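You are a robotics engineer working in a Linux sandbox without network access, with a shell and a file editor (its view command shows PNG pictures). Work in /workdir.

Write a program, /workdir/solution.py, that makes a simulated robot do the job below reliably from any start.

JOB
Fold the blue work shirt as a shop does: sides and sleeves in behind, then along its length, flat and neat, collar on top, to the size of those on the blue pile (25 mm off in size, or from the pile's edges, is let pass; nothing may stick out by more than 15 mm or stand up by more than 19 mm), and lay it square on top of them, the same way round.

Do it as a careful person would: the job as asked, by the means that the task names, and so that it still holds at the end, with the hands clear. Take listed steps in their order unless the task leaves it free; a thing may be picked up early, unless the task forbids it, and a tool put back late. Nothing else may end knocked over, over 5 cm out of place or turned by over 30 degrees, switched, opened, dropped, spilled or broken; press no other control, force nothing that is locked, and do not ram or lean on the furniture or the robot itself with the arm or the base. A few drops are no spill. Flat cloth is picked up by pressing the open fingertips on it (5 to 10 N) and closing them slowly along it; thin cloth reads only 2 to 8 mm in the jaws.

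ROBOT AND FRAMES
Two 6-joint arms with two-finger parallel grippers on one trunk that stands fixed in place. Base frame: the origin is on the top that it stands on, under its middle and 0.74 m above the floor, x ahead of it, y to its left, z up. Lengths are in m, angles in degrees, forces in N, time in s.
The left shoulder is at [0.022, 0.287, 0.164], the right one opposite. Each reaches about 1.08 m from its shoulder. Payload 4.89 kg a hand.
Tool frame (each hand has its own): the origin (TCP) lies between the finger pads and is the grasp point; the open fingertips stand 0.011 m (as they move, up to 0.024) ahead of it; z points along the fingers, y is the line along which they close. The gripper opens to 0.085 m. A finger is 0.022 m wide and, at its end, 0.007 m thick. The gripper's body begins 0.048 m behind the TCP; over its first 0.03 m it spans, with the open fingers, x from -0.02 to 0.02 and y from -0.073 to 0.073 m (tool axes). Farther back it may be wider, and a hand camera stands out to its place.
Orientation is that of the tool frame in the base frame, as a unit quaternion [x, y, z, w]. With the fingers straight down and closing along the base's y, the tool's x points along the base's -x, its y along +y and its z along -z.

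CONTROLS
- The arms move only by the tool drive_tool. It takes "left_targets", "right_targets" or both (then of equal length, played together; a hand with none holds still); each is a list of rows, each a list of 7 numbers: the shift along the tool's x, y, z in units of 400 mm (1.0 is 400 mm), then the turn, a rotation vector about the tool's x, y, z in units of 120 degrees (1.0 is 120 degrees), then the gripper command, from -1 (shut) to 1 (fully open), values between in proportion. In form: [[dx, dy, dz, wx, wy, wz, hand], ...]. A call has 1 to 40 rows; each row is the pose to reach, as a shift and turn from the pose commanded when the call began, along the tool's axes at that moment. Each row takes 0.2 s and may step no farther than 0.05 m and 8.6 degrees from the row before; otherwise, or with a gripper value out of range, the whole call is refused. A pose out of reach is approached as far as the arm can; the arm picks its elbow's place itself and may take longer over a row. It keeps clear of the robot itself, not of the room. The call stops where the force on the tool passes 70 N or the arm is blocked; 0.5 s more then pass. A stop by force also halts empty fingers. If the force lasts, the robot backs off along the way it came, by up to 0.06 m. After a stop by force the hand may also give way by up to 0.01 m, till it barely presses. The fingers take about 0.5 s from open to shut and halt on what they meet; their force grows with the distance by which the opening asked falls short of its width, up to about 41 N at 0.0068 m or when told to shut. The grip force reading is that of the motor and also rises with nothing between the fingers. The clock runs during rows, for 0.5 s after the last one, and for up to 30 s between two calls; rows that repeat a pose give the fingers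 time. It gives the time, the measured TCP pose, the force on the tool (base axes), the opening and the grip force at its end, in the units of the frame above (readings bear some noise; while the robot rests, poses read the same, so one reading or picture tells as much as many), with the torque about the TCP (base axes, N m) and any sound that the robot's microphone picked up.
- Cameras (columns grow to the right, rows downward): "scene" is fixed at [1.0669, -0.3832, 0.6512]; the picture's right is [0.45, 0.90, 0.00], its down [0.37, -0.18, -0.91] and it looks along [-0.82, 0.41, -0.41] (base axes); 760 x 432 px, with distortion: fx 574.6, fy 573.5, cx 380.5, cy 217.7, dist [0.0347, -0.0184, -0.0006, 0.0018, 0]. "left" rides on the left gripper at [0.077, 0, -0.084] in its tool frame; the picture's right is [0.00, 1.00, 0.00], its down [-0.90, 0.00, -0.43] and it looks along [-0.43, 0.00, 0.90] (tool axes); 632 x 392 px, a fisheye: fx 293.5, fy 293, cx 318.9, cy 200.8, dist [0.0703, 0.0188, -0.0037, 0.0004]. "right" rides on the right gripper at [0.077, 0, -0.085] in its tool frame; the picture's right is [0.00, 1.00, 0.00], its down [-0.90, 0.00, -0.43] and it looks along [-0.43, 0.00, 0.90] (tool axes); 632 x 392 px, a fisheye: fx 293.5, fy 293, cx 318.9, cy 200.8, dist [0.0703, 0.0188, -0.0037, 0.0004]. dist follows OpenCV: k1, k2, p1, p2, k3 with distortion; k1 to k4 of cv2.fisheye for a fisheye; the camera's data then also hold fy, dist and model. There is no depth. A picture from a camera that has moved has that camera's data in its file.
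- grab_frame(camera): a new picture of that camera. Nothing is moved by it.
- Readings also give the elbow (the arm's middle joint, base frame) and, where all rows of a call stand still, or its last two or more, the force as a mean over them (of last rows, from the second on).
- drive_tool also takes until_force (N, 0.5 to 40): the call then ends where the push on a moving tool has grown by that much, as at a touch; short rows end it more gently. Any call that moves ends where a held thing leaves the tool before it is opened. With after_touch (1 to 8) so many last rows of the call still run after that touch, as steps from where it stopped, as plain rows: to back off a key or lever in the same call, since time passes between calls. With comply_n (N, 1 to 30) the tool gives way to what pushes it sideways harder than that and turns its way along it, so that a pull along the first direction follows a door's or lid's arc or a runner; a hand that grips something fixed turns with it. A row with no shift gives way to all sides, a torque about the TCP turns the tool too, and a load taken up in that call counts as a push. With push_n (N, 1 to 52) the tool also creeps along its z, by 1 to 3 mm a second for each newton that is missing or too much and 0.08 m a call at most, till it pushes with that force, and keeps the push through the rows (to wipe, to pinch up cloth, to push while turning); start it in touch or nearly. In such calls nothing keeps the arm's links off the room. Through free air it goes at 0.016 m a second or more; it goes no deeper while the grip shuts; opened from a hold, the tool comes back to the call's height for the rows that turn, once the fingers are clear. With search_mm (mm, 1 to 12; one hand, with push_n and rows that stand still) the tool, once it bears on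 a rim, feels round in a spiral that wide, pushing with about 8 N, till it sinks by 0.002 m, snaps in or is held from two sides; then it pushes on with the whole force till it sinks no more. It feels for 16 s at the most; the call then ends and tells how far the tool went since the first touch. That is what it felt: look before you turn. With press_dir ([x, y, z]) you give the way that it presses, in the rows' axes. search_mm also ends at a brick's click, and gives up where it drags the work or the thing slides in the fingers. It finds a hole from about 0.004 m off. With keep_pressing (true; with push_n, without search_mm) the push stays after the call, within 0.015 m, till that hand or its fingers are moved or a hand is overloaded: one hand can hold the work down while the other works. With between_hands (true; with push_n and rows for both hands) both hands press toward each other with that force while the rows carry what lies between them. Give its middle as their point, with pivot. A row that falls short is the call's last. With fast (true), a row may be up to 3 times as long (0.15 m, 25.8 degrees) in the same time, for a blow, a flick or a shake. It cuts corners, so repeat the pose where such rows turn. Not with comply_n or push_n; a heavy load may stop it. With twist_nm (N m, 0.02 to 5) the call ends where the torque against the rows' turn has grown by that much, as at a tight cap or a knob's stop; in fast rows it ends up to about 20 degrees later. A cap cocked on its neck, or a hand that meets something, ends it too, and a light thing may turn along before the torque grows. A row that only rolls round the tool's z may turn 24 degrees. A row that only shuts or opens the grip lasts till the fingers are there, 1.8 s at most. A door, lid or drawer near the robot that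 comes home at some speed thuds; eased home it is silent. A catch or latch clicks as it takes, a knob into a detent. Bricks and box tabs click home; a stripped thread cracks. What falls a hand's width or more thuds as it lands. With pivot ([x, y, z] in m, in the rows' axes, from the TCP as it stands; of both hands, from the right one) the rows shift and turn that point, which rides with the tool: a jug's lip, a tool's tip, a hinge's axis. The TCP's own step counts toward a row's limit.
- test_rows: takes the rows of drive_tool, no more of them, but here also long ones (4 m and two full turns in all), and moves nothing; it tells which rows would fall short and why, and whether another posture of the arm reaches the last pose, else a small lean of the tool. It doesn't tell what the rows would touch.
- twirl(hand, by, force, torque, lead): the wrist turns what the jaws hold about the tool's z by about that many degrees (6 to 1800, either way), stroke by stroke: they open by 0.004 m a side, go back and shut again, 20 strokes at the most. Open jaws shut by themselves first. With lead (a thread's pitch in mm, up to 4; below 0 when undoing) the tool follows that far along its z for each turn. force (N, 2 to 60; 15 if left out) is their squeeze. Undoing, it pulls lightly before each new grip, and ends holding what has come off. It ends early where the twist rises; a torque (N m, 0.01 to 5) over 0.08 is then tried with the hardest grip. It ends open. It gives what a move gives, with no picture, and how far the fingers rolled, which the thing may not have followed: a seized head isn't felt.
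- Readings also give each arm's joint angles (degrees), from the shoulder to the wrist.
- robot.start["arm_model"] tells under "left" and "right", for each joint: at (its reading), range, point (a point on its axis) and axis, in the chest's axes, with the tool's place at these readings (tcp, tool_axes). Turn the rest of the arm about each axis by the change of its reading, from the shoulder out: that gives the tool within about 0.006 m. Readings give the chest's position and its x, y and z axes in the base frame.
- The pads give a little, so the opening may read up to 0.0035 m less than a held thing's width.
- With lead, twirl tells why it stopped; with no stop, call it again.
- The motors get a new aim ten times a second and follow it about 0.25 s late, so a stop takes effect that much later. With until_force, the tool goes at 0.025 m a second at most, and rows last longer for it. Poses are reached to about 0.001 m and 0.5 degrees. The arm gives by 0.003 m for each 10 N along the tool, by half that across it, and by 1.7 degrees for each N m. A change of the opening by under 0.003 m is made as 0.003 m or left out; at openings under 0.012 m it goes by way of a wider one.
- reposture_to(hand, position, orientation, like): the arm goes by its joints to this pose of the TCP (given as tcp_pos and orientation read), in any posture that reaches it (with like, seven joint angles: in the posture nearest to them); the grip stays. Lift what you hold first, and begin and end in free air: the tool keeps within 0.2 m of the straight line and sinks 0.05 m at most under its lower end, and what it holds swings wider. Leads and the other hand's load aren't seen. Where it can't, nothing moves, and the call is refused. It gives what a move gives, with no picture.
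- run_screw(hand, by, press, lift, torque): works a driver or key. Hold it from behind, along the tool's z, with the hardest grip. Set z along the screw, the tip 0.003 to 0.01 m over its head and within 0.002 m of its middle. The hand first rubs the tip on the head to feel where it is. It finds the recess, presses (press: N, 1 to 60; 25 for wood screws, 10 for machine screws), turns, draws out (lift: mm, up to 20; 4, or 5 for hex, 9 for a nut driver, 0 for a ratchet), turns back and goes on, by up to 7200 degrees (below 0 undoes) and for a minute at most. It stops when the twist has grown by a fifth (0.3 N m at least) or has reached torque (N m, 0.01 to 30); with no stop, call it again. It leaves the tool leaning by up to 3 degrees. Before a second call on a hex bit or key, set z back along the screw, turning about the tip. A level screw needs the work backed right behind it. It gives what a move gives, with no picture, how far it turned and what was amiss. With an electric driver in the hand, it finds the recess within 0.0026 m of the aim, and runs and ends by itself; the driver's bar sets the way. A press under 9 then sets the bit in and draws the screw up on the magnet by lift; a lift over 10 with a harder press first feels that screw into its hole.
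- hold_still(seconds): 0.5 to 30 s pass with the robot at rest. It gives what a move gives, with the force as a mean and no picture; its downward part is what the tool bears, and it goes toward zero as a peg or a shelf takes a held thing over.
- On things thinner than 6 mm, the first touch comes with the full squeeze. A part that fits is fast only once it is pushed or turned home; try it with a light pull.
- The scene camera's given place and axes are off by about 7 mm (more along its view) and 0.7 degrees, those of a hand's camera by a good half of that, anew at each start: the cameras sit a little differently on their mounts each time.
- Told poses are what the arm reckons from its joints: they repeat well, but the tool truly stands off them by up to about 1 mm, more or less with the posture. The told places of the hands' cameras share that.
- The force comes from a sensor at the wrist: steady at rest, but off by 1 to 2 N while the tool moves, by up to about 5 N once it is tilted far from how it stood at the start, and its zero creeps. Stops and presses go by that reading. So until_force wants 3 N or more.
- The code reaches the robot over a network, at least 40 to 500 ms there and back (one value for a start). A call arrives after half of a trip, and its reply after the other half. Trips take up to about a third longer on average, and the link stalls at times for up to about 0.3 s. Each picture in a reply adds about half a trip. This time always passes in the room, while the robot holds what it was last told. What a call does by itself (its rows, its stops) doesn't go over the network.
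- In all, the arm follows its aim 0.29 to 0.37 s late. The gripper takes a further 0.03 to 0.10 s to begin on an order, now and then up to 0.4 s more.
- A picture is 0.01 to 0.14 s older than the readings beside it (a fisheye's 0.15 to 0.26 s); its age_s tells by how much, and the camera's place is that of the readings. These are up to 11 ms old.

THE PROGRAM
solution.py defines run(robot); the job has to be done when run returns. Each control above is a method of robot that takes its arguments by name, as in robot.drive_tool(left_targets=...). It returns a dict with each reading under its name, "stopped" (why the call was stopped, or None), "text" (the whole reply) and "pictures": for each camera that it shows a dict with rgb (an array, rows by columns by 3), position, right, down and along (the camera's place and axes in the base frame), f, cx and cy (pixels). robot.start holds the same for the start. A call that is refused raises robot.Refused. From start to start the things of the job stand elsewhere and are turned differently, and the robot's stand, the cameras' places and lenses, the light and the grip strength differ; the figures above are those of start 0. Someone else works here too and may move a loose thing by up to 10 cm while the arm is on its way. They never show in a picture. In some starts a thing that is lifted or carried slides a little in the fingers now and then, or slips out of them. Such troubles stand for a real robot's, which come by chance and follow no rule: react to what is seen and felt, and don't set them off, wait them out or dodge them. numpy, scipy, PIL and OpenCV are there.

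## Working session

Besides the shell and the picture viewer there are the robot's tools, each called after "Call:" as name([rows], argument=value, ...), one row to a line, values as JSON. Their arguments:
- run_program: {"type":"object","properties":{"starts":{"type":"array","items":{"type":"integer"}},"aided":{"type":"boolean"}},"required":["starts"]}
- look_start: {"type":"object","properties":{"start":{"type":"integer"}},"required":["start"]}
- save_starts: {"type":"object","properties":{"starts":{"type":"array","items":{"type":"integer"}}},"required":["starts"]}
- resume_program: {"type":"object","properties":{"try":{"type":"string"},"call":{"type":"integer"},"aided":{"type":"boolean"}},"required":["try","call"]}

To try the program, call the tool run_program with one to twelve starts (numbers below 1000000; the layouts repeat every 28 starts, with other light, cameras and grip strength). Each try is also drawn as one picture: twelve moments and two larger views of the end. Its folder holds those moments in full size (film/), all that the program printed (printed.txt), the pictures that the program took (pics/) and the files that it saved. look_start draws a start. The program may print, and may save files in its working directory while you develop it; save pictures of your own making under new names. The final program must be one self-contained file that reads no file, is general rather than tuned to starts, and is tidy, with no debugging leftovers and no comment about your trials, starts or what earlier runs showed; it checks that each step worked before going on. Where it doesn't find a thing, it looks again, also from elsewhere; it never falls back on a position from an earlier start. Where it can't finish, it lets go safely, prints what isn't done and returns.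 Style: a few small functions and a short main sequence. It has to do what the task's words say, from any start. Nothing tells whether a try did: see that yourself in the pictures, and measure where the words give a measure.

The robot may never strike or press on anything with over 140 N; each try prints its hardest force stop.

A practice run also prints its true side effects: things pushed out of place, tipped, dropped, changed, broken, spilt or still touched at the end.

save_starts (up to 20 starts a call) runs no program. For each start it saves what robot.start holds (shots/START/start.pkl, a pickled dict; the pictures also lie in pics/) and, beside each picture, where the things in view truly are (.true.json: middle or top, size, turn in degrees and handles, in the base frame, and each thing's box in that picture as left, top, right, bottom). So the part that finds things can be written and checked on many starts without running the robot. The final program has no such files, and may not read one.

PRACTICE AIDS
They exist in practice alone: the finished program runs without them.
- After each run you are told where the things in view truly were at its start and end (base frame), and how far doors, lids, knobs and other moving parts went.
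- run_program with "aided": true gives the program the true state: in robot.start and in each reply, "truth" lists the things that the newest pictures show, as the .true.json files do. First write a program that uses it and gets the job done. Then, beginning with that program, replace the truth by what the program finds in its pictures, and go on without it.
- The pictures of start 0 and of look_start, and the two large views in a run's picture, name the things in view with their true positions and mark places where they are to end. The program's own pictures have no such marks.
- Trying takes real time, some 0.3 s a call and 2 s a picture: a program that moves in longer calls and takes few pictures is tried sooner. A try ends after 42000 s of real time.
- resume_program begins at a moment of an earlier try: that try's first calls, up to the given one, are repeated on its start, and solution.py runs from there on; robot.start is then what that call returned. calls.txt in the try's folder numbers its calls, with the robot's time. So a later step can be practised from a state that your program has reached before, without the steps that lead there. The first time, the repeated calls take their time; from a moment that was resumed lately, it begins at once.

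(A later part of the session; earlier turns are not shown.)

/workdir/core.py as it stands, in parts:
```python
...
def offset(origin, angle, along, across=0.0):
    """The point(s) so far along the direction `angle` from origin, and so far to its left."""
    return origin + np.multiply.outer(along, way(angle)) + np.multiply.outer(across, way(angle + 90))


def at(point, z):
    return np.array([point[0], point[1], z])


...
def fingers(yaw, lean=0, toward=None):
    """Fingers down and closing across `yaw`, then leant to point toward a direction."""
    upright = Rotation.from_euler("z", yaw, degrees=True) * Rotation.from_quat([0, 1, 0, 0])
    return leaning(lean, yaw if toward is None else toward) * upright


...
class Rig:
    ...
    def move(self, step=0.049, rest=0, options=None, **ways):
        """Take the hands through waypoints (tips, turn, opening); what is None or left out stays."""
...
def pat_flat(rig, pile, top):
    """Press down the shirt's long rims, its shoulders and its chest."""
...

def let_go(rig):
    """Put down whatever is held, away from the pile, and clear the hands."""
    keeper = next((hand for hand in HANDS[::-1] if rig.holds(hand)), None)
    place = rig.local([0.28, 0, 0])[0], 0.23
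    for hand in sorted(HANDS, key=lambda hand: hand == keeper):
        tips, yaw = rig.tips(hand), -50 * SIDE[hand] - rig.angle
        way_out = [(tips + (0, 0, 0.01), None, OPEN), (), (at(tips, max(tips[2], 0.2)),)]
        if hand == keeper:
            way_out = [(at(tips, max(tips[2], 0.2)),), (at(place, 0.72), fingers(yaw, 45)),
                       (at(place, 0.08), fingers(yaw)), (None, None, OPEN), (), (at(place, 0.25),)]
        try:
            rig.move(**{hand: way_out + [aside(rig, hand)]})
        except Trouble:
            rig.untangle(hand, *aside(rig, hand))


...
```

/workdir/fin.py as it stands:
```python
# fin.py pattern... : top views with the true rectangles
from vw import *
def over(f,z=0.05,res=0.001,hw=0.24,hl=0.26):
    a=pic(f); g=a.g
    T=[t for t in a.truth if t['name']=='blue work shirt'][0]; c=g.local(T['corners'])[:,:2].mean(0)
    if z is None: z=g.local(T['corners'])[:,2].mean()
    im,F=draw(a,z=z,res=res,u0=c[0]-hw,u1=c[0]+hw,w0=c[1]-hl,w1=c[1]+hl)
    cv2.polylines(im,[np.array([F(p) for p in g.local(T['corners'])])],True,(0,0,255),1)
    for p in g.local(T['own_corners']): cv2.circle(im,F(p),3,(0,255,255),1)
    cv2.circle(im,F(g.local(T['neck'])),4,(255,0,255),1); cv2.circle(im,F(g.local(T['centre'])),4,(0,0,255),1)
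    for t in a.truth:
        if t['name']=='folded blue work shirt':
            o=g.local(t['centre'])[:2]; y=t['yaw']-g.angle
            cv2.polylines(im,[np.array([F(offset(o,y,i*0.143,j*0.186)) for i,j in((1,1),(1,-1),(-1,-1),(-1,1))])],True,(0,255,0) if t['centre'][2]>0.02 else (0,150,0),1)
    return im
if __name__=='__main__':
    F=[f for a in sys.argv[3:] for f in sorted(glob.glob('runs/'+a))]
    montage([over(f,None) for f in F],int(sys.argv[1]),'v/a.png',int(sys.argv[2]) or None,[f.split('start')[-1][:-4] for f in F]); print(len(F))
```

```bash
cd /workdir && cat lanes.py; ls runs/035_start345/; sed -n 45,62p runs/035_start345/log.txt | cut -c1-420; nproc; uptime
```

```text
COMMON = dict(SCENE=(), ATTEMPTS=1)
ORDERS = [('band', 'deep', 'spread', 'stroke'), ('stroke', 'band', 'deep'), ('spread', 'band', 'deep')]
LANES = {s: dict(EXTRA=ORDERS[i % 3]) for i, s in enumerate([337, 340, 343, 345, 346, 348, 354, 355, 358, 359, 362, 347])}
002_survey_left.pkl
003_survey_right.pkl
006_survey_left.pkl
008_seek_pile_left.pkl
010_slide_pile_left.pkl
016_slide_pile_left.pkl
018_spread_left.pkl
023_spread_left.pkl
025_spread_left.pkl
028_spread_right.pkl
030_spread_right.pkl
035_spread_left.pkl
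043_take_fold_line_left.pkl
051_take_fold_line_left.pkl
059_take_fold_line_left.pkl
068_seek_folded_left.pkl
074_seek_folded_left.pkl
080_seek_folded_left.pkl
082_stack_left.pkl
088_stack_left.pkl
100_packet_left.pkl
102_packet_left.pkl
107_packet_scene.pkl
118_packet_scene.pkl
124_packet_scene.pkl
128_packet_scene.pkl
130_packet_left.pkl
132_packet_left.pkl
134_stack_left.pkl
138_slide_pile_left.pkl
144_slide_pile_left.pkl
calls.txt
film
film.png
log.txt
pics
printed.txt
solution.py
    take_tip 0.49742010079635984
27 spread>take_diagonal>hand_over t 62.2 wall 1120 | l [0.336, 0.235, 0.998] w0.0027 F[3.6, 0.1, -5.6] | r [0.338, -0.06, 0.337] w0.0852 F[0.9, -1.0, -0.7] 
28 look right spread>take_diagonal>take_tip>sight_tip False
      truth [[0.442, 0.223, 0.274], [0.341, 0.264, 0.502], [0.335, 0.232, 0.994], [0.29, 0.245, 0.377], [0.338, 0.136, 0.72]] top 1.024
    find_tip [ 0.227  0.971 -0.081]
29 spread>take_diagonal>take_tip t 64.8 wall 1218 | l [0.336, 0.235, 0.998] w0.0027 F[3.5, -0.3, -5.3] | r [0.268, 0.102, 0.288] w0.0852 F[1.0, -1.8, 0.4] 
30 look right spread>take_diagonal>take_tip>sight_tip False
      truth [[0.434, 0.204, 0.274], [0.337, 0.252, 0.501], [0.335, 0.232, 0.994], [0.284, 0.231, 0.377], [0.334, 0.13, 0.721]] top 1.024
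    find_tip [0.797 0.602 0.055]
31 spread>take_diagonal>take_tip t 68.6 wall 1351 | l [0.336, 0.235, 0.998] w0.0027 F[4.0, -0.0, -5.1] | r [0.432, 0.213, 0.293] w0.0015 F[1.0, -1.4, 0.3] 
    take_tip 0.7291628805969984
32 spread>lay_diagonal>follow t 76.2 wall 1686 | l [0.895, 0.35, 0.106] w0.0027 F[-0.3, -0.7, -0.4] | r [0.151, 0.351, 0.105] w0.0015 F[1.4, -1.1, -0.7] 
33 spread>lay_diagonal t 78.5 wall 1774 | l [0.836, 0.288, 0.292] w0.0852 F[0.8, -0.2, -0.6] | r [0.15, 0.351, 0.105] w0.0015 F[0.2, -0.8, -0.4] 
34 spread>seek t 81.3 wall 1867 | l [0.502, 0.299, 0.551] w0.0852 F[0.5, -0.5, 0.1] | r [0.15, 0.351, 0.105] w0.0015 F[0.2, -1.1, -0.6] 
35 look left spread>seek False
      truth [[0.164, 0.349, 0.059], [0.518, 0.169, 0.006], [0.868, 0.357, 0.072], [0.437, 0.077, 0.001], [0.765, 0.257, 0.002]] top 0.103
    find_shoulder (array([0.586, 0.137]), -41)
36 spread>pinch t 85.9 wall 1977 | l [0.583, 0.137, 0.026] w0.05 F[0.4, 0.1, -0.2] | r [0.151, 0.351, 0.105] w0.0015 F[0.5, -1.2, -0.2] 
2
 19:52:48 up 14:21,  0 users,  load average: 0.00, 0.00, 0.00
```

```bash
cd /workdir && cat dev.py; cat mock.py; cat runs/035_start345/printed.txt | cut -c1-300
```

```text
# ---- development wrapper
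import os, sys, time, pickle, inspect, traceback
T0 = time.time()
def log(*a):
    with open('log.txt', 'a') as f: print(*a, file=f)
def chain():
    return 'packet' if any(f.function == 'packet' for f in inspect.stack(0)) else '>'.join(f.function for f in inspect.stack(0)[::-1] if f.frame.f_globals is globals() and f.function not in
                    ('run', 'move', 'play', 'chain', 'call', 'look', 'fold', 'save', 'find_flat', 'spied', '<lambda>', '<listcomp>', '<dictcomp>'))
class Spy:
    def __init__(s, robot):
        s.r, s.start, s.Refused, s.n, s.k, s.last = robot, robot.start, robot.Refused, 0, 0, robot.start
    def save(s, r, cam, where):
        d = dict(r['pictures'][cam]); d['truth'] = r.get('truth'); d['frame'] = (RIG[0].angle, RIG[0].origin); d['where'] = where
        d['read'] = {k: v for k, v in s.last.items() if k not in ('pictures', 'arm_model', 'truth')}
        d['rgb'] = cv2.imencode('.png', np.asarray(d['rgb']))[1]
        pickle.dump(d, open(f"{s.n:03d}_{where.split('>')[0]}_{cam}.pkl", 'wb'))
        for t in r.get('truth') or []:
            if t['name'] == 'blue work shirt':
                log('      truth', np.round(RIG[0].local(t['own_corners'] + [t['neck']]), 3).tolist(), 'top', t['top_z'], *(['corners', np.round(RIG[0].local(t['corners']), 3).tolist()] if where == 'packet' else []))
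    def __getattr__(s, name):
        def call(**kw):
            r = getattr(s.r, name)(**kw); s.n += 1; where = chain(); g = RIG[0]
            if name == 'grab_frame':
                log(s.n, 'look', kw['camera'], where, 'left_tcp_pos' in r); s.save(r, kw['camera'], where); return r
            s.last = r
            log(s.n, where, 't', r['time_s'], 'wall %.0f' % (time.time() - T0), *[
                f"| {h[0]} {np.round(g.local(r[h + '_tcp_pos']), 3).tolist()} w{r[h + '_gripper_width']} F{np.round(g.into.apply(r[h + '_wrist_force']), 1).tolist()}"
                for h in HANDS], r['stopped'] or '', *[l for l in r['text'].split('\n') if any(k in l for k in ('reach', 'short', 'sound', 'heard'))])
            if any(where.endswith(k) for k in SCENE):
                q = s.r.grab_frame(camera='scene'); s.n += 1; s.save(q, 'scene', where)
            return r
        return call
RIG = []
_init = Rig.__init__
def _new_init(self, robot):
    RIG[:] = [self]; _init(self, robot)
Rig.__init__ = _new_init
def _spy(f):
    def spied(*a, **k):
        out = f(*a, **k)
        with np.printoptions(precision=3, suppress=True, threshold=12): log('   ', f.__name__, out)
        return out
    return spied
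for _n in [n for n in list(globals()) if n.startswith('find_') or n in ('take_tip', 'hang', 'feel_top') or n.startswith('judge')]:
    globals()[_n] = _spy(globals()[_n])
_fop, _pat, _ff = lay_on_pile, pat_flat, find_flat
def shot(rig, note):
    log('  --', note); q = rig.robot.r.grab_frame(camera='scene'); rig.robot.n += 1; rig.robot.save(q, 'scene', 'packet')
def stereo(rig, c):
    for du in (-0.07, 0.07):
        rig.move(rest=2, left=[(at(c + (du, -0.0), 0.34), fingers(-90, -15), OPEN)]); rig.look('left')
def treat(rig, pile, top, name):
    P = lambda a, c, z: at(offset(pile.centre, pile.collar, a, c), top + z)
    def pats(spots, depth, opening, turn=-90):
        rig.move(left=[(P(*spots[0], 0.1), fingers(pile.collar + turn), opening)])
        rig.move(step=[0.049, 0.025, 0.049, 0.049] * len(spots), left=[(P(*s, z),) for s in spots for z in (0.05, depth, depth, 0.05)])
    band = [(0.055, c) for c in (-0.12, -0.1, -0.075, -0.05, 0.05, 0.075, 0.1, 0.12)]
    if name == 'band': pats(band, 0.012, 0.025)
    if name == 'deep':
        rig.move(left=[(P(*band[0], 0.1), fingers(pile.collar - 90), 0.025)])
        for s in band:
            rig.move(step=[0.049, 0.049, 0.025, 0.004], rest=1, left=[(at(rig.tips('left'), top + 0.05),), (P(*s, 0.05),), (P(*s, 0.012),), (P(*s, 0.004),)])
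    if name == 'stroke':
        for side in (-1, 1):
            rig.move(step=[0.049, 0.02, 0.02, 0.049], left=[(P(0.055, 0, 0.07), fingers(pile.collar - 90), 0.025), (P(0.055, 0, 0.023),), (P(0.055, side * 0.13, 0.023),), (P(0.055, side * 0.14, 0.07),)])
    if name == 'spread':
        for c in (-0.11, -0.08, 0.08, 0.11):
            rig.move(step=[0.049, 0.025, 0.008, 0.049], left=[(P(0.055, c, 0.06), fingers(pile.collar - 90), 0.015), (P(0.055, c, 0.02),), (None, None, 0.07), (P(0.055, c, 0.06),)])
    rig.move(rest=3, left=[(at(rig.tips('left'), 0.2),)])
def packet(rig, pile, top, phase):
    if phase == 0: return
    stereo(rig, pile.centre)
    if EXTRA:
        for name in EXTRA:
            treat(rig, pile, top, name); shot(rig, 'treat ' + name)
        stereo(rig, pile.centre)
    if True: return
    u = min(pile.centre[0] - 0.3, 0.2)
    rig.move(rest=1, right=[((u, pile.centre[1], 0.2), fingers(0, 60), OPEN), ((u, pile.centre[1], 0.095),)]); rig.look('right')
    rig.move(right=[(rig.tips('right') + (-0.03, 0, 0.08),), rest_pose('right')])
def pat_flat(rig, pile, top):
    if FAIL_OVER: return
    packet(rig, pile, top, 0); _pat(rig, pile, top)
    try: packet(rig, pile, top, 1)
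    except Trouble as e: log('hook', e)
EXTRA = ()
def find_flat(picture, pile):
    global FORCE_FLIP, HEM_CORNER
    keep = HEM_CORNER
    if FORCE_FLIP: FORCE_FLIP -= 1; HEM_CORNER = [(0, 0), (0.1, 0), (0, 0.0001)]
    out = _ff(picture, pile); HEM_CORNER = keep
    return out
FORCE_FLIP = FAIL_FLAT = STOP_STRIP = FAIL_STRIP = FAIL_PACKET = FAIL_OVER = 0
_tf, _fl = take_fold_line, fold_length
def take_fold_line(rig, pile):
    global FAIL_FLAT
    if FAIL_FLAT: FAIL_FLAT -= 1; raise Trouble('forced')
    return _tf(rig, pile)
_fo = find_overhang
def find_overhang(*a):
    global FAIL_OVER
    out = _fo(*a)
    if FAIL_OVER: FAIL_OVER = 0; return 0.05
    return out
def lay_on_pile(*a):
    global FAIL_PACKET
    if FAIL_PACKET: FAIL_PACKET = 0; raise Trouble('forced')
    return _fop(*a)
def fold_length(*a):
    global FAIL_STRIP
    if FAIL_STRIP: FAIL_STRIP = 0; raise Trouble('forced')
    if STOP_STRIP: raise KeyError('stop')
    return _fl(*a)
_run = run
SCENE = PATS = ()
SIDEVIEW = True
def run(robot):
    start = int(re.findall(r'start(\d+)', os.getcwd() + 'start0')[0])
    globals().update(COMMON); globals().update(LANES.get(start, {})); log('lane', start, COMMON, LANES.get(start))
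    spy = Spy(robot)
    try:
        _run(spy)
    except Exception:
        log(traceback.format_exc())
    log('end')
# kinematic dry run of core.py: rows, reach, clearance; no cloth
import numpy as np,pickle,kin,json,sys,inspect,importlib
from scipy.spatial.transform import Rotation as Rot
import core
from core import *
from t10 import TH
class Mock:
    class Refused(Exception): pass
    def __init__(s,i,angle,d):
        s.start=pickle.load(open(f'/workdir/shots/{i}/start.pkl','rb'))
        s.st={k:v for k,v in s.start.items()}; s.st['stopped']=None; s.n=0; s.d=d; s.angle=angle; s.times={}
        s.cmd={h:(np.array(s.st[h+'_tcp_pos']),Rot.from_quat(s.st[h+'_orientation'])) for h in HANDS}
    def where(s): return '>'.join(f'{f.function}:{f.lineno}' for f in inspect.stack(0)[::-1] if f.filename.endswith('core.py') and f.function not in('run','move','play'))
    def drive_tool(s,**kw):
        s.n+=1; paths={h:[s.cmd[h]] for h in HANDS}; w=s.where()
        for h in HANDS:
            rows=kw.get(h+'_targets')
            if not rows: continue
            assert len(rows)<=40
            p,R=s.cmd[h]
            path=[(p,R)]+[(p+R.apply(np.array(r[:3])*.4),R*Rot.from_rotvec(np.array(r[3:6])*120,degrees=True)) for r in rows]
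            m=3 if kw.get('fast') else 1
            for a,b in zip(path,path[1:]):
                if not(np.linalg.norm(a[0]-b[0])<=0.05*m and np.degrees((a[1].inv()*b[1]).magnitude())<=8.6*m): print('STEP',w,h,np.linalg.norm(a[0]-b[0]),np.degrees((a[1].inv()*b[1]).magnitude()))
            if 'until_force' in kw: path=path[:max(2,int(len(path)*(1 if 'slide' in w else 0.65)))]
            bad=kin.check(h,path); paths[h]=path
            if bad: print('BAD',w,h,bad[:2],len(bad),'of',len(rows))
            s.cmd[h]=path[-1]
            s.st[h+'_tcp_pos']=list(path[-1][0]);s.st[h+'_orientation']=list(path[-1][1].as_quat()); n=len(path)-1
            s.st[h+'_gripper_width']=max(0.004,(rows[-1][6]+1)/2*0.085)
        if s.n>=getattr(core,'FROM',0) and s.n<=getattr(core,'TO',999): s.clear(paths,n,w)
        s.st['stopped']='fault' if s.n==getattr(core,'FAULT',0) else None
        if s.st['stopped']: print('   fault at',w)
        s.st['time_s']+=0.2*n+0.8
        k='>'.join(x.split(':')[0] for x in w.split('>')[:2]); s.times[k]=s.times.get(k,0)+0.2*n+0.8
        return dict(s.st)
    def clear(s,paths,n,where):
        worst={}
        for i in range(1,n+1):
            B={h:kin.balls(h,*P[min(i,len(P)-1)]) for h,P in paths.items()}
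            if any(b is None for b in B.values()): continue
            a,b=B['left'],B['right']
            M=kin.gaps(*[kin.caps(h,*P[min(i,len(P)-1)]) for h,P in paths.items()])-TH; ii,jj=np.unravel_index(M.argmin(),M.shape); c={'arms '+kin.NAMES[ii]+'-'+kin.NAMES[jj]:M.min()+0.02}
            for h,b in B.items():
                c['pole '+h]=(np.hypot(b[:,0]+0.05,b[:,1])-b[:,3]-np.where(b[:,2]-b[:,3]<0.11,0.06,0.02)).min()
                c['table '+h]=(b[:,2]-b[:,3]).min()+0.015
                u=b[:,:2]@way(s.angle); w=b[:,:2]@way(s.angle+90)+s.d
                c['crate '+h]=(np.linalg.norm(np.maximum([0.62-u,0.52-w,b[:,2]-0.16],0),axis=0)-b[:,3]).min()
                c['rail '+h]=(np.hypot(np.maximum(0.86-w,0),np.maximum(0.75-b[:,2],0))-b[:,3]).min()
                c['self '+h]=(np.linalg.norm(b[:10,None,:3]-b[None,28:,:3],axis=2)-b[:10,None,3]-b[None,28:,3]).min()
            for h,P in paths.items():
                C=kin.caps(h,*P[min(i,len(P)-1)]); G=kin.gaps(C[:3],C[5:]); ii,jj=np.unravel_index(G.argmin(),G.shape); c['own '+h+' '+kin.NAMES[ii]+'-'+kin.NAMES[5+jj]]=G.min()-0.02
            for k,v in c.items():
                if v<0.02 and v<worst.get(k,(9,))[0]: worst[k]=(round(float(v),3),i)
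        if worst: print('NEAR',where,worst,'of',n)
    def hold_still(s,seconds): s.st['time_s']+=seconds; return dict(s.st)
D={0:.40,1:.435,2:.45,3:.445,4:.45,5:.5,6:.39,7:.40,8:.445,9:.455,10:.40,11:.495,12:.53,15:.51,22:.39}
def dry(i):
    ang=90 if i in(5,12) else 45; m=Mock(i,ang,D[i]); S={'pile':Slab(np.array([getattr(core,'HOME',0.6 if ang==45 else 1.07),0.24]),98,*FOLDED),'n':0}
    import fakes; importlib.reload(fakes); fakes.patch(core,m,S)
    core.run(m); print('start',i,'calls',m.n,'time',round(m.st['time_s']),{k:round(v) for k,v in m.times.items()})
if __name__=='__main__':
    import os
    for i in sys.argv[1:]: importlib.reload(core); vars(core).update(eval('dict(%s)'%os.environ.get('K',''))); dry(int(i))
The shirt is not done: the shirt does not lie square on the pile
```

```bash
cd /workdir && grep -n -E "^(4[3-9]|5[0-9]|6[0-2]) " runs/035_start345/log.txt | cut -c1-330; grep -n "find_flat\|find_overhang" runs/035_start345/log.txt; python sm.py 035 2>&1 | cut -c1-260 | head -80
```

```text
70:43 look left take_fold_line>take_fold_line>seek False
73:44 take_fold_line>take_fold_line>pinch t 110.1 wall 2357 | l [0.701, 0.083, 0.027] w0.0503 F[0.5, 0.1, 0.3] | r [0.24, 0.115, 0.026] w0.0503 F[0.7, -0.6, 1.3] 
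74:45 take_fold_line>take_fold_line>pinch t 117.3 wall 2678 | l [0.702, 0.083, 0.027] w0.0041 F[1.1, -0.8, 6.9] | r [0.24, 0.115, 0.028] w0.0027 F[-1.3, -0.0, 7.6] 
75:46 take_fold_line>take_fold_line>lay_out>hang t 118.8 wall 2739 | l [0.701, 0.083, 0.123] w0.0041 F[0.2, -0.1, -1.8] | r [0.239, 0.116, 0.125] w0.0027 F[-0.2, -0.8, -0.6] 
76:47 take_fold_line>take_fold_line>lay_out>hang>carry>follow t 122.0 wall 2858 | l [0.581, -0.034, 0.538] w0.0041 F[0.8, -0.1, -0.5] | r [0.1, -0.039, 0.541] w0.0027 F[0.3, -0.8, -1.2] 
78:48 take_fold_line>take_fold_line>lay_out>carry>follow t 127.2 wall 3064 | l [0.582, 0.428, 0.039] w0.0041 F[-1.1, -1.2, -1.2] | r [0.098, 0.428, 0.037] w0.0027 F[0.6, -0.9, 0.6] 
79:49 take_fold_line>take_fold_line>lay_out>release t 132.3 wall 3208 | l [0.502, 0.296, 0.55] w0.0852 F[0.4, -0.4, -0.2] | r [0.05, 0.08, 0.359] w0.0852 F[0.9, -0.3, -0.4] 
80:50 take_fold_line>take_fold_line>seek t 133.6 wall 3242 | l [0.503, 0.296, 0.549] w0.0852 F[0.4, -0.4, -0.4] | r [0.05, 0.08, 0.359] w0.0852 F[0.3, -0.1, -0.5] 
81:51 look left take_fold_line>take_fold_line>seek False
84:52 take_fold_line>take_fold_line>pinch t 138.7 wall 3418 | l [0.598, 0.111, 0.028] w0.05 F[0.8, -0.2, -0.1] | r [0.047, 0.086, 0.026] w0.05 F[0.7, -0.4, 0.0] 
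85:53 take_fold_line>take_fold_line>pinch t 140.0 wall 3473 | l [0.599, 0.111, 0.027] w0.0204 F[0.3, 0.4, 2.3] | r [0.047, 0.086, 0.024] w0.0252 F[0.1, -0.7, 1.9] stopped in row 3 (right hand): the force on the tool passed its limit at 70 N (the readings are from after the stop); the commanded pose is now the measured one
86:54 take_fold_line>take_fold_line>lay_out>hang t 142.2 wall 3562 | l [0.598, 0.111, 0.125] w0.0032 F[-0.1, -0.3, -1.0] | r [0.047, 0.085, 0.123] w0.0032 F[0.6, -0.7, -1.0] 
87:55 take_fold_line>take_fold_line>lay_out>hang>carry>follow t 145.7 wall 3697 | l [0.666, -0.028, 0.54] w0.0032 F[1.1, 0.4, -1.7] | r [0.1, -0.041, 0.543] w0.0032 F[0.3, -0.7, -1.2] 
89:56 take_fold_line>take_fold_line>lay_out>carry>follow t 150.9 wall 3906 | l [0.671, 0.428, 0.037] w0.0032 F[0.0, -1.0, -0.4] | r [0.099, 0.427, 0.039] w0.0032 F[0.7, -0.7, -0.2] 
90:57 take_fold_line>take_fold_line>lay_out>release t 156.0 wall 3992 | l [0.501, 0.301, 0.549] w0.0852 F[0.6, -0.1, -1.3] | r [0.05, 0.079, 0.36] w0.0848 F[-0.4, -0.3, -0.3] 
91:58 take_fold_line>take_fold_line>seek t 157.2 wall 3993 | l [0.501, 0.301, 0.549] w0.0852 F[0.4, -0.4, -1.1] | r [0.05, 0.079, 0.36] w0.0848 F[0.1, -0.3, -0.2] 
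92:59 look left take_fold_line>take_fold_line>seek False
95:60 take_fold_line>take_fold_line>pinch t 163.1 wall 4042 | l [0.697, 0.171, 0.023] w0.0644 F[0.8, -0.3, 0.1] | r [0.121, 0.152, 0.023] w0.0621 F[-0.1, -1.2, 0.3] 
96:61 take_fold_line>take_fold_line>pinch t 166.8 wall 4210 | l [0.698, 0.17, 0.026] w0.0036 F[-1.2, -0.5, 8.0] | r [0.122, 0.151, 0.027] w0.0041 F[1.2, -0.1, 4.9] 
97:62 fold_sides>hang t 168.2 wall 4274 | l [0.697, 0.17, 0.123] w0.0036 F[0.4, 0.3, -0.9] | r [0.121, 0.152, 0.124] w0.0036 F[0.2, -0.5, -0.5] 
72:    find_flat ((array([0.239, 0.116]), array([0.7  , 0.085])), False)
83:    find_flat ((array([0.048, 0.086]), array([0.597, 0.113])), False)
94:    find_flat ((array([0.121, 0.152]), array([0.697, 0.171])), True)
191:    find_overhang 0.022560255295493797
035_start337 wall 8805 tip 0.50 | tip 0.74 | sh 0.55 0.06 | flat True | 
   F 0.440 0.162 0.434 0.258 0.669 0.006 top 0.025 | jaw 0.0073 0.0076 | 
   F 0.212 0.153 -2.627 0.268 0.380 0.005 top 0.038 | STOP 62 turn_packet t 176.9 wall 4499 | l [0.18, 0.301,stopped in row 3 (left hand): the held thing left the tool; the commanded pose i | 
   F 0.187 0.231 92.211 0.268 0.384 0.006 top 0.036 | jaw 0.0099 0.0099 | (pre-pat top 0.036) | (pre-pat top 0.072) | (pre-pat top 0.096) | (pre-pat top 0.096) | over 0.012 top 0.096
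035_start340 wall 11879 tip 0.58 | tip 0.69 | tip 0.70 | tip 0.71 | sh 0.53 0.08 | flat False | flat False | flat True | 
   F 0.438 0.162 0.192 0.268 0.672 0.010 top 0.028 | jaw 0.0068 0.0072 | 
   F 0.215 0.155 -2.631 0.295 0.362 0.004 top 0.041 | 
   F 0.203 0.245 91.356 0.292 0.363 0.003 top 0.041 | jaw 0.0092 0.0056 | (pre-pat top 0.041) | (pre-pat top 0.074) | (pre-pat top 0.104) | (pre-pat top 0.104) | over 0.024 top 0.104
035_start343 wall 9404 tip 0.49 | tip 0.74 | sh 0.52 0.16 | flat True | 
   F 0.437 0.163 0.625 0.262 0.676 0.006 top 0.026 | jaw 0.0068 0.0076 | 
   F 0.208 0.157 -0.975 0.281 0.367 0.005 top 0.041 | 
   F 0.192 0.234 90.711 0.277 0.373 0.005 top 0.039 | jaw 0.013 0.0076 | (pre-pat top 0.039) | (pre-pat top 0.073) | STOP 105 packet t 313.8 wall 7758 | l [0.63, 0.29, 0.08stopped in row 4 (left hand): the held thing left the tool; the commanded pose i | (pre-
035_start345 wall 10980 tip 0.50 | tip 0.73 | sh 0.59 0.14 | flat False | flat False | STOP 53 take_fold_line>take_fold_line>pinch t 140.0 walstopped in row 3 (right hand): the force on the tool passed its limit at 70 N (t | flat True | 
   F 0.434 0.164 0.191 0.269 0.675 0.009 top 0.033 | jaw 0.008 0.0036 | 
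   F 0.212 0.165 -0.377 0.291 0.366 0.011 top 0.044 | 
   F 0.187 0.221 92.624 0.295 0.375 0.006 top 0.043 | jaw 0.008 0.0071 | (pre-pat top 0.043) | (pre-pat top 0.076) | (pre-pat top 0.082) | (pre-pat top 0.082) | over 0.023 top 0.082
035_start346 wall 8688 tip 0.49 | tip 0.74 | sh 0.55 0.12 | flat True | 
   F 0.441 0.172 0.309 0.257 0.679 0.008 top 0.027 | jaw 0.0085 0.0059 | 
   F 0.209 0.166 -2.446 0.273 0.367 0.005 top 0.041 | 
   F 0.198 0.258 91.737 0.273 0.369 0.007 top 0.04 | jaw 0.0118 0.0081 | (pre-pat top 0.04) | (pre-pat top 0.075) | STOP 103 packet t 318.3 wall 8271 | l [0.436, 0.306, 0.stopped in row 4 (left hand): the held thing left the tool; the commanded pose i | STOP 1
035_start347 wall 9654 tip 0.50 | tip 0.75 | sh 0.51 0.06 | flat True | 
   F 0.441 0.170 -0.094 0.270 0.678 0.009 top 0.032 | jaw 0.008 0.008 | 
   F 0.211 0.170 1.485 0.294 0.361 0.011 top 0.041 | 
   F 0.203 0.236 89.033 0.295 0.365 0.005 top 0.039 | jaw 0.0103 0.0072 | (pre-pat top 0.039) | (pre-pat top 0.075) | (pre-pat top 0.074) | (pre-pat top 0.074) | over 0.018 top 0.074
035_start348 wall 13594 tip 0.58 | tip 0.70 | tip 0.71 | tip 0.73 | sh None | sh None | sh None | tip 0.72 | sh None | sh None | sh None | tip 0.76 | sh 0.43 0.10 | flat True | 
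   F 0.435 0.174 1.195 0.263 0.676 0.011 top 0.025 | jaw 0.0081 0.0065 | 
   F 0.360 0.171 0.245 0.278 0.366 0.004 top 0.039 | 
   F 0.158 0.195 91.787 0.276 0.372 0.003 top 0.039 | jaw 0.0109 0.0077 | (pre-pat top 0.039) | (pre-pat top 0.073) | (pre-pat top 0.071) | (pre-pat top 0.071) | over 0.014 top 0.071
035_start354 wall 3641 tip 0.58 | tip 0.68 | tip 0.71 | tip 0.77 | sh 0.54 0.08 | flat None | flat None | flat None
035_start355 wall 3823 tip 0.59 | tip 0.65 | tip 0.67 | tip 0.72 | sh 0.56 0.12 | flat None | flat None | flat None
035_start358 wall 8966 tip 0.53 | tip 0.76 | sh 0.56 0.11 | flat True | 
   F 0.437 0.176 0.736 0.268 0.675 0.009 top 0.024 | jaw 0.0068 0.0088 | 
   F 0.219 0.169 -2.427 0.287 0.366 0.006 top 0.039 | 
   F 0.205 0.236 90.252 0.285 0.366 0.004 top 0.037 | jaw 0.0104 0.0072 | (pre-pat top 0.037) | (pre-pat top 0.078) | STOP 108 packet t 347.1 wall 7592 | l [0.602, 0.287, 0.stopped in row 4 (left hand): the held thing left the tool; the commanded pose i | STOP
035_start359 wall 9424 tip 0.49 | tip 0.73 | sh 0.54 0.09 | flat True | 
   F 0.441 0.161 -0.046 0.252 0.684 0.009 top 0.025 | jaw 0.0076 0.0069 | 
   F 0.211 0.157 -1.115 0.267 0.373 0.008 top 0.037 | 
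   F 0.189 0.263 91.747 0.270 0.377 0.009 top 0.037 | jaw 0.0131 0.0092 | (pre-pat top 0.037) | (pre-pat top 0.074) | (pre-pat top 0.086) | (pre-pat top 0.086) | over 0.005 top 0.086
035_start362 wall 8769 tip 0.49 | tip 0.73 | sh 0.54 0.09 | flat True | 
   F 0.441 0.170 1.270 0.264 0.675 0.008 top 0.026 | jaw 0.0073 0.0083 | 
   F 0.211 0.165 0.198 0.289 0.369 0.006 top 0.037 | 
   F 0.195 0.243 90.864 0.282 0.374 0.005 top 0.039 | jaw 0.0139 0.0112 | (pre-pat top 0.039) | (pre-pat top 0.074) | STOP 98 packet t 302.0 wall 7484 | l [0.632, 0.302, 0.0stopped in row 4 (left hand): the held thing left the tool; the commanded pose i | (pre
```

```bash
cd /workdir && for s in 337 340 343 345 346 347 348 358 359 362; do echo "== $s"; grep -E "treat|packet.*stopped|corners" runs/035_start$s/log.txt | sed -E 's/.*(top [0-9.]+) corners.*/\1/; s/.*(stopped in row [0-9]+).*/STOP/' | tr '\n' ' '; echo; done
```

```text
== 337
STOP top 0.072 top 0.072   -- treat band top 0.07   -- treat deep top 0.07   -- treat spread top 0.07   -- treat stroke top 0.096 top 0.096 top 0.096 
== 340
top 0.074 top 0.074   -- treat stroke top 0.105   -- treat band top 0.104   -- treat deep top 0.104 top 0.104 top 0.104 
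== 343
top 0.073 top 0.073   -- treat spread top 0.073   -- treat band top 0.072 STOP   -- treat deep top 0.071 top 0.071 top 0.071 
== 345
top 0.076 top 0.076   -- treat band top 0.076   -- treat deep top 0.076   -- treat spread top 0.075   -- treat stroke top 0.082 top 0.082 top 0.082 
== 346
top 0.075 top 0.075   -- treat stroke top 0.086   -- treat band top 0.084 STOP STOP STOP   -- treat deep top 0.08 top 0.08 top 0.08 
== 347
top 0.075 top 0.075   -- treat spread top 0.076   -- treat band top 0.075   -- treat deep top 0.074 top 0.074 top 0.074 
== 348
top 0.073 top 0.073   -- treat spread top 0.071   -- treat band top 0.071   -- treat deep top 0.071 top 0.071 top 0.071 
== 358
top 0.078 top 0.078   -- treat spread top 0.077   -- treat band top 0.074 STOP STOP STOP STOP STOP   -- treat deep top 0.073 top 0.073 top 0.073 
== 359
top 0.074 top 0.074   -- treat band top 0.072   -- treat deep top 0.071   -- treat spread top 0.071   -- treat stroke top 0.086 top 0.086 top 0.086 
== 362
top 0.074 top 0.074   -- treat stroke top 0.078   -- treat band top 0.076 STOP   -- treat deep top 0.075 top 0.075 top 0.075 
```

```bash
cd /workdir && python - <<'EOF'
s = open('core.py').read()
a = s.index('def pat_flat'); b = s.index('def let_go')
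s = s[:a] + '''def pat_flat(rig, pile, top):
    """Press down the shirt's long rims and its shoulders, then its chest, where the sleeves lie under it."""
    rim = [(-0.135, 0.115), (-0.035, 0.11), (0.065, 0.115), (0.115, 0.09), (0.045, 0.08), (0.04, 0.028)]
    chest = [(0.055, across) for across in (0.12, 0.1, 0.075, 0.05)]
    for half, opening in ((rim, 0.05), (chest, 0.025)):
        spots = offset(pile.centre, pile.collar, *np.vstack([np.multiply(half, (1, -1)), half[::-1]]).T)
        rig.move(left=[(at(spots[0], top + 0.1), fingers(pile.collar - 90), opening)])
        rig.move(step=[0.049, 0.025, 0.049, 0.049] * len(spots),
                 left=[(at(spot, top + z),) for spot in spots for z in (0.06, 0.012, 0.012, 0.06)])


''' + s[b:]
open('core.py','w').write(s)
EOF
cp core.py core_v10.py; cp core.py solution.py; awk 'length>120' solution.py; python -m pyflakes solution.py 2>&1 | head; timeout 500 python mock.py 0 5 22 2>&1 | cut -c1-260
```

```text
python3.13: No module named pyflakes
start 0 calls 74 time 247 {'survey>call': 4, 'survey>seek': 2, 'seek_pile>seek': 1, 'slide_pile>seek_pile': 3, 'slide_pile>push_pile': 30, 'fold>spread': 64, 'fold>take_fold_line': 7, 'fold>fold_sides': 18, 'fold>seek_folded': 5, 'fold>fold_length': 19, 'fold>
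NEAR slide_pile:565>push_pile:544>call:110 {'own left upper-w2': (0.016, 8)} of 8
NEAR fold:822>spread:687>take_diagonal:661>pick_up:599>call:110 {'arms ujoint-fingers': (0.016, 5)} of 5
NEAR fold:822>spread:687>take_diagonal:661>pick_up:603>call:110 {'arms ujoint-fingers': (0.016, 1)} of 4
NEAR fold:822>spread:694>lay_out:701>carry:491>follow:480>call:110 {'own right ujoint-fingers': (0.01, 21)} of 23
NEAR fold:822>spread:694>lay_out:702>release:470>call:110 {'own right ujoint-fingers': (0.016, 3)} of 23
start 5 calls 96 time 318 {'survey>call': 5, 'survey>seek': 2, 'seek_pile>seek': 2, 'slide_pile>seek_pile': 4, 'slide_pile>push_pile': 92, 'fold>spread': 68, 'fold>take_fold_line': 7, 'fold>fold_sides': 18, 'fold>seek_folded': 5, 'fold>fold_length': 20, 'fold>
NEAR fold:822>spread:694>lay_out:701>carry:491>follow:480>call:110 {'pole right': (0.015, 21)} of 22
NEAR fold:822>spread:694>lay_out:702>release:470>call:110 {'pole right': (0.018, 3)} of 21
NEAR fold:824>fold_length:743>follow:480>call:110 {'pole left': (0.016, 35)} of 36
NEAR fold:824>fold_length:744>release:470>call:110 {'pole left': (0.018, 1)} of 21
start 22 calls 74 time 248 {'survey>call': 5, 'survey>seek': 2, 'seek_pile>seek': 1, 'slide_pile>seek_pile': 3, 'slide_pile>push_pile': 30, 'fold>spread': 64, 'fold>take_fold_line': 7, 'fold>fold_sides': 18, 'fold>seek_folded': 5, 'fold>fold_length': 19, 'fold
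```

Call:
run_program(starts=[364,365,366,367,368,369,370,371,372,373,374,375], aided=false)

```text
start 364: the program ran to its end; ended at 315 s after 96 calls; force stops 0; side effects: none; picture: runs/036_start364/film.png
truly, at the start (base frame, m): blue work shirt middle [0.219, 0.003, 0.045], its own corners (two of the hem, then the upper outer ends) [[0.213, -0.007, 0.055], [0.303, -0.017, 0.001], [0.234, -0.018, 0.001], [0.263, 0.121, 0.001]], the middle of its top edge [0.237, 0.037, 0.004], 13% lying open; folded blue work shirt middle [0.539, 0.302, 0.029], turned 58.0 degrees; folded blue work shirt middle [0.537, 0.306, 0.009], turned 55.0 degrees
truly, at the end (base frame, m): blue work shirt middle [0.56, 0.302, 0.05], its own corners (two of the hem, then the upper outer ends) [[0.418, 0.334, 0.041], [0.525, 0.427, 0.041], [0.469, 0.328, 0.059], [0.526, 0.384, 0.048]], the middle of its top edge [0.409, 0.416, 0.041], 30% lying open

start 365: the program ran to its end; ended at 445 s after 148 calls; force stops 0; side effects: none; picture: runs/036_start365/film.png
truly, at the start (base frame, m): blue work shirt middle [0.283, -0.019, 0.045], its own corners (two of the hem, then the upper outer ends) [[0.275, -0.028, 0.055], [0.361, -0.056, 0.002], [0.294, -0.044, 0.001], [0.35, 0.087, 0.001]], the middle of its top edge [0.307, 0.011, 0.004], 13% lying open; folded blue work shirt middle [0.622, 0.302, 0.029], turned 55.0 degrees; folded blue work shirt middle [0.618, 0.304, 0.009], turned 53.0 degrees
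truly, at the end (base frame, m): blue work shirt middle [0.643, 0.296, 0.051], its own corners (two of the hem, then the upper outer ends) [[0.509, 0.276, 0.044], [0.645, 0.42, 0.041], [0.559, 0.308, 0.056], [0.592, 0.36, 0.045]], the middle of its top edge [0.486, 0.406, 0.041], 30% lying open

start 366: the program ran to its end; ended at 315 s after 95 calls; force stops 0; side effects: none; picture: runs/036_start366/film.png
truly, at the start (base frame, m): blue work shirt middle [0.339, -0.027, 0.045], its own corners (two of the hem, then the upper outer ends) [[0.329, -0.034, 0.055], [0.408, -0.079, 0.002], [0.345, -0.053, 0.001], [0.427, 0.063, 0.001]], the middle of its top edge [0.369, -0.003, 0.004], 13% lying open; folded blue work shirt middle [0.718, 0.412, 0.029], turned 41.0 degrees; folded blue work shirt middle [0.724, 0.425, 0.009], turned 39.0 degrees
truly, at the end (base frame, m): blue work shirt middle [0.728, 0.404, 0.05], its own corners (two of the hem, then the upper outer ends) [[0.624, 0.46, 0.041], [0.734, 0.549, 0.041], [0.631, 0.428, 0.058], [0.711, 0.496, 0.049]], the middle of its top edge [0.592, 0.554, 0.041], 30% lying open

start 367: the program ran to its end; ended at 406 s after 140 calls; force stops 0; side effects: none; picture: runs/036_start367/film.png
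truly, at the start (base frame, m): blue work shirt middle [0.331, -0.038, 0.045], its own corners (two of the hem, then the upper outer ends) [[0.327, -0.049, 0.055], [0.417, -0.049, 0.002], [0.349, -0.058, 0.001], [0.363, 0.084, 0.001]], the middle of its top edge [0.345, -0.002, 0.004], 13% lying open; folded blue work shirt middle [0.59, 0.256, 0.029], turned 48.0 degrees; folded blue work shirt middle [0.59, 0.263, 0.009], turned 45.0 degrees
truly, at the end (base frame, m): blue work shirt middle [0.609, 0.241, 0.05], its own corners (two of the hem, then the upper outer ends) [[0.461, 0.269, 0.041], [0.575, 0.352, 0.041], [0.529, 0.266, 0.053], [0.559, 0.323, 0.044]], the middle of its top edge [0.467, 0.37, 0.041], 31% lying open

start 368: the program ran to its end; ended at 332 s after 95 calls; force stops 0; side effects: none; picture: runs/036_start368/film.png
truly, at the start (base frame, m): blue work shirt middle [0.319, 0.046, 0.045], its own corners (two of the hem, then the upper outer ends) [[0.311, 0.037, 0.055], [0.395, 0.005, 0.002], [0.329, 0.021, 0.001], [0.391, 0.149, 0.001]], the middle of its top edge [0.345, 0.075, 0.004], 13% lying open; folded blue work shirt middle [0.625, 0.355, 0.029], turned 44.0 degrees; folded blue work shirt middle [0.628, 0.366, 0.009], turned 42.0 degrees
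truly, at the end (base frame, m): blue work shirt middle [0.635, 0.344, 0.05], its own corners (two of the hem, then the upper outer ends) [[0.521, 0.395, 0.042], [0.602, 0.477, 0.044], [0.543, 0.357, 0.056], [0.599, 0.429, 0.046]], the middle of its top edge [0.503, 0.488, 0.041], 30% lying open

start 369: the program ran to its end; ended at 1132 s after 417 calls; force stops 0; side effects: none; picture: runs/036_start369/film.png
truly, at the start (base frame, m): blue work shirt middle [0.217, 0.201, 0.045], its own corners (two of the hem, then the upper outer ends) [[0.213, 0.189, 0.055], [0.303, 0.193, 0.002], [0.236, 0.181, 0.001], [0.243, 0.324, 0.001]], the middle of its top edge [0.23, 0.237, 0.004], 13% lying open; folded blue work shirt middle [0.259, 0.667, 0.029], turned 89.0 degrees; folded blue work shirt middle [0.254, 0.677, 0.009], turned 87.0 degrees
truly, at the end (base frame, m): blue work shirt middle [0.281, 0.676, 0.05], its own corners (two of the hem, then the upper outer ends) [[0.162, 0.641, 0.042], [0.193, 0.745, 0.042], [0.202, 0.629, 0.061], [0.213, 0.747, 0.053]], the middle of its top edge [0.085, 0.663, 0.041], 30% lying open
Starting afresh: a fold came out untidy
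Starting afresh: the shirt could not be spread
Starting afresh: a fold came out untidy

start 370: the program ran to its end; ended at 479 s after 171 calls; force stops 0; side effects: none; picture: runs/036_start370/film.png
truly, at the start (base frame, m): blue work shirt middle [0.365, 0.058, 0.045], its own corners (two of the hem, then the upper outer ends) [[0.362, 0.046, 0.055], [0.452, 0.054, 0.001], [0.385, 0.039, 0.001], [0.385, 0.182, 0.001]], the middle of its top edge [0.376, 0.095, 0.004], 13% lying open; folded blue work shirt middle [0.667, 0.428, 0.029], turned 47.0 degrees; folded blue work shirt middle [0.667, 0.437, 0.009], turned 44.0 degrees
truly, at the end (base frame, m): blue work shirt middle [0.692, 0.419, 0.05], its own corners (two of the hem, then the upper outer ends) [[0.526, 0.433, 0.041], [0.664, 0.515, 0.041], [0.603, 0.441, 0.058], [0.625, 0.469, 0.05]], the middle of its top edge [0.556, 0.545, 0.041], 30% lying open
Starting afresh: the flat shirt was not found

start 371: the program ran to its end; ended at 300 s after 95 calls; force stops 0; side effects: none; picture: runs/036_start371/film.png
truly, at the start (base frame, m): blue work shirt middle [0.273, 0.007, 0.045], its own corners (two of the hem, then the upper outer ends) [[0.265, -0.002, 0.055], [0.351, -0.029, 0.002], [0.284, -0.017, 0.001], [0.34, 0.114, 0.001]], the middle of its top edge [0.297, 0.038, 0.004], 13% lying open; folded blue work shirt middle [0.631, 0.393, 0.029], turned 50.0 degrees; folded blue work shirt middle [0.63, 0.399, 0.009], turned 47.0 degrees
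truly, at the end (base frame, m): blue work shirt middle [0.648, 0.383, 0.05], its own corners (two of the hem, then the upper outer ends) [[0.511, 0.415, 0.041], [0.59, 0.516, 0.041], [0.561, 0.396, 0.058], [0.576, 0.451, 0.045]], the middle of its top edge [0.498, 0.507, 0.041], 30% lying open

start 372: the program ran to its end; ended at 485 s after 171 calls; force stops 0; side effects: none; picture: runs/036_start372/film.png
truly, at the start (base frame, m): blue work shirt middle [0.306, -0.031, 0.045], its own corners (two of the hem, then the upper outer ends) [[0.299, -0.041, 0.055], [0.389, -0.057, 0.002], [0.32, -0.054, 0.001], [0.359, 0.083, 0.001]], the middle of its top edge [0.327, 0.002, 0.004], 13% lying open; folded blue work shirt middle [0.674, 0.339, 0.029], turned 44.0 degrees; folded blue work shirt middle [0.677, 0.35, 0.009], turned 41.0 degrees
truly, at the end (base frame, m): blue work shirt middle [0.686, 0.327, 0.05], its own corners (two of the hem, then the upper outer ends) [[0.538, 0.347, 0.041], [0.66, 0.415, 0.041], [0.602, 0.335, 0.06], [0.626, 0.408, 0.04]], the middle of its top edge [0.559, 0.462, 0.041], 30% lying open
Starting afresh: the shirt's lowest tip could not be taken
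Starting afresh: a move fell short

start 373: the program ran to its end; ended at 335 s after 95 calls; force stops 0; side effects: none; picture: runs/036_start373/film.png
truly, at the start (base frame, m): blue work shirt middle [0.43, 0.051, 0.045], its own corners (two of the hem, then the upper outer ends) [[0.426, 0.04, 0.055], [0.516, 0.045, 0.002], [0.449, 0.032, 0.001], [0.454, 0.174, 0.001]], the middle of its top edge [0.442, 0.088, 0.004], 13% lying open; folded blue work shirt middle [0.713, 0.389, 0.029], turned 39.0 degrees; folded blue work shirt middle [0.719, 0.401, 0.009], turned 36.0 degrees
truly, at the end (base frame, m): blue work shirt middle [0.727, 0.375, 0.05], its own corners (two of the hem, then the upper outer ends) [[0.616, 0.462, 0.047], [0.718, 0.522, 0.041], [0.651, 0.402, 0.056], [0.719, 0.488, 0.052]], the middle of its top edge [0.598, 0.515, 0.041], 29% lying open

start 374: the program ran to its end; ended at 339 s after 105 calls; force stops 0; side effects: none; picture: runs/036_start374/film.png
truly, at the start (base frame, m): blue work shirt middle [0.251, -0.076, 0.045], its own corners (two of the hem, then the upper outer ends) [[0.241, -0.083, 0.055], [0.317, -0.132, 0.002], [0.255, -0.102, 0.001], [0.343, 0.009, 0.001]], the middle of its top edge [0.282, -0.054, 0.004], 13% lying open; folded blue work shirt middle [0.505, 0.28, 0.029], turned 39.0 degrees; folded blue work shirt middle [0.511, 0.292, 0.009], turned 36.0 degrees
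truly, at the end (base frame, m): blue work shirt middle [0.503, 0.264, 0.05], its own corners (two of the hem, then the upper outer ends) [[0.389, 0.302, 0.041], [0.502, 0.426, 0.041], [0.425, 0.285, 0.063], [0.488, 0.35, 0.049]], the middle of its top edge [0.335, 0.377, 0.041], 30% lying open

start 375: the program ran to its end; ended at 293 s after 95 calls; force stops 0; side effects: none; picture: runs/036_start375/film.png
truly, at the start (base frame, m): blue work shirt middle [0.354, -0.043, 0.045], its own corners (two of the hem, then the upper outer ends) [[0.345, -0.051, 0.055], [0.426, -0.092, 0.002], [0.361, -0.069, 0.001], [0.436, 0.052, 0.001]], the middle of its top edge [0.383, -0.018, 0.004], 13% lying open; folded blue work shirt middle [0.726, 0.349, 0.029], turned 53.0 degrees
truly, at the end (base frame, m): blue work shirt middle [0.744, 0.347, 0.05], its own corners (two of the hem, then the upper outer ends) [[0.586, 0.321, 0.046], [0.706, 0.456, 0.041], [0.649, 0.358, 0.053], [0.701, 0.439, 0.045]], the middle of its top edge [0.581, 0.449, 0.041], 30% lying open
```

```bash
cd /workdir; ls runs/036_start364 runs/036_start364/film runs/036_start364/pics | head -120; cat st2.py; cat pk3.py
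```

```text
runs/036_start364:
calls.txt
film
film.png
pics
printed.txt
solution.py

runs/036_start364/film:
00_0s.png
01_16s.png
02_40s.png
03_64s.png
04_85s.png
05_102s.png
06_131s.png
07_150s.png
08_190s.png
09_239s.png
10_272s.png
11_315s.png

runs/036_start364/pics:
000_left.json
000_left.png
000_right.json
000_right.png
000_scene.json
000_scene.png
002_left.json
002_left.png
003_right.json
003_right.png
007_left.json
007_left.png
009_left.json
009_left.png
012_left.json
012_left.png
021_left.json
021_left.png
023_left.json
023_left.png
030_left.json
030_left.png
032_left.json
032_left.png
037_right.json
037_right.png
039_right.json
039_right.png
047_left.json
047_left.png
058_left.json
058_left.png
070_left.json
070_left.png
078_left.json
078_left.png
086_left.json
086_left.png
089_left.json
089_left.png
096_left.json
096_left.png
115_left.json
115_left.png
117_left.json
117_left.png
124_left.json
124_left.png
from st import *
ims=[];N=[]
for d in [d for a in sys.argv[1:] for d in sorted(glob.glob('runs/'+a))]:
    F=sorted(glob.glob(d+'/*packet_left.pkl')) or sorted(glob.glob(d+'/*_run_left.pkl'))
    for i in (range(0,len(F)-1,2) if os.environ.get('ALL') else [len(F)//2*2-2] if F else []):
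        A,B=pic(F[i]),pic(F[i+1]); t=[t for t in A.truth if t['name']=='blue work shirt'][0]; c=A.g.local(t['centre'])
        H,Q,I=relief(A,B,c); ok=Q>0.5
        tab=np.concatenate([H[20:250,:40][ok[20:250,:40]],H[20:250,-40:][ok[20:250,-40:]]]); z0=np.median(tab[tab<0.02]) if len(tab) else 0
        H=H-z0*0.75
        m=H[70:-130,100:-100][ok[70:-130,100:-100]]; med=np.median(m)
        im=cv2.applyColorMap(np.uint8(np.clip((H-0.04)/0.04,0,1)*255),cv2.COLORMAP_JET); im[~ok]=0
        im=im[20:-20,50:-50].copy()
        ims.append(im); N.append('%s top %.3f med %.3f'%(d[-3:],t['top_z'],med)); print(N[-1],'z0 %.3f'%z0,'centre z',t['centre'][2])
montage(ims,int(os.environ.get('C',6)),'v/a.png',None,N)
from fin import *
F=[]
for r in sys.argv[1:]:
  for d in sorted(glob.glob(f'runs/{r}')):
    G=lambda p:sorted(glob.glob(f'{d}/*{p}.pkl'))
    F+=G('packet_left')[-1:]
montage([over(f,None,0.0013,0.2,0.23) for f in F],5,'v/b.png',None,[f.split('start')[-1][:-4] for f in F])
```

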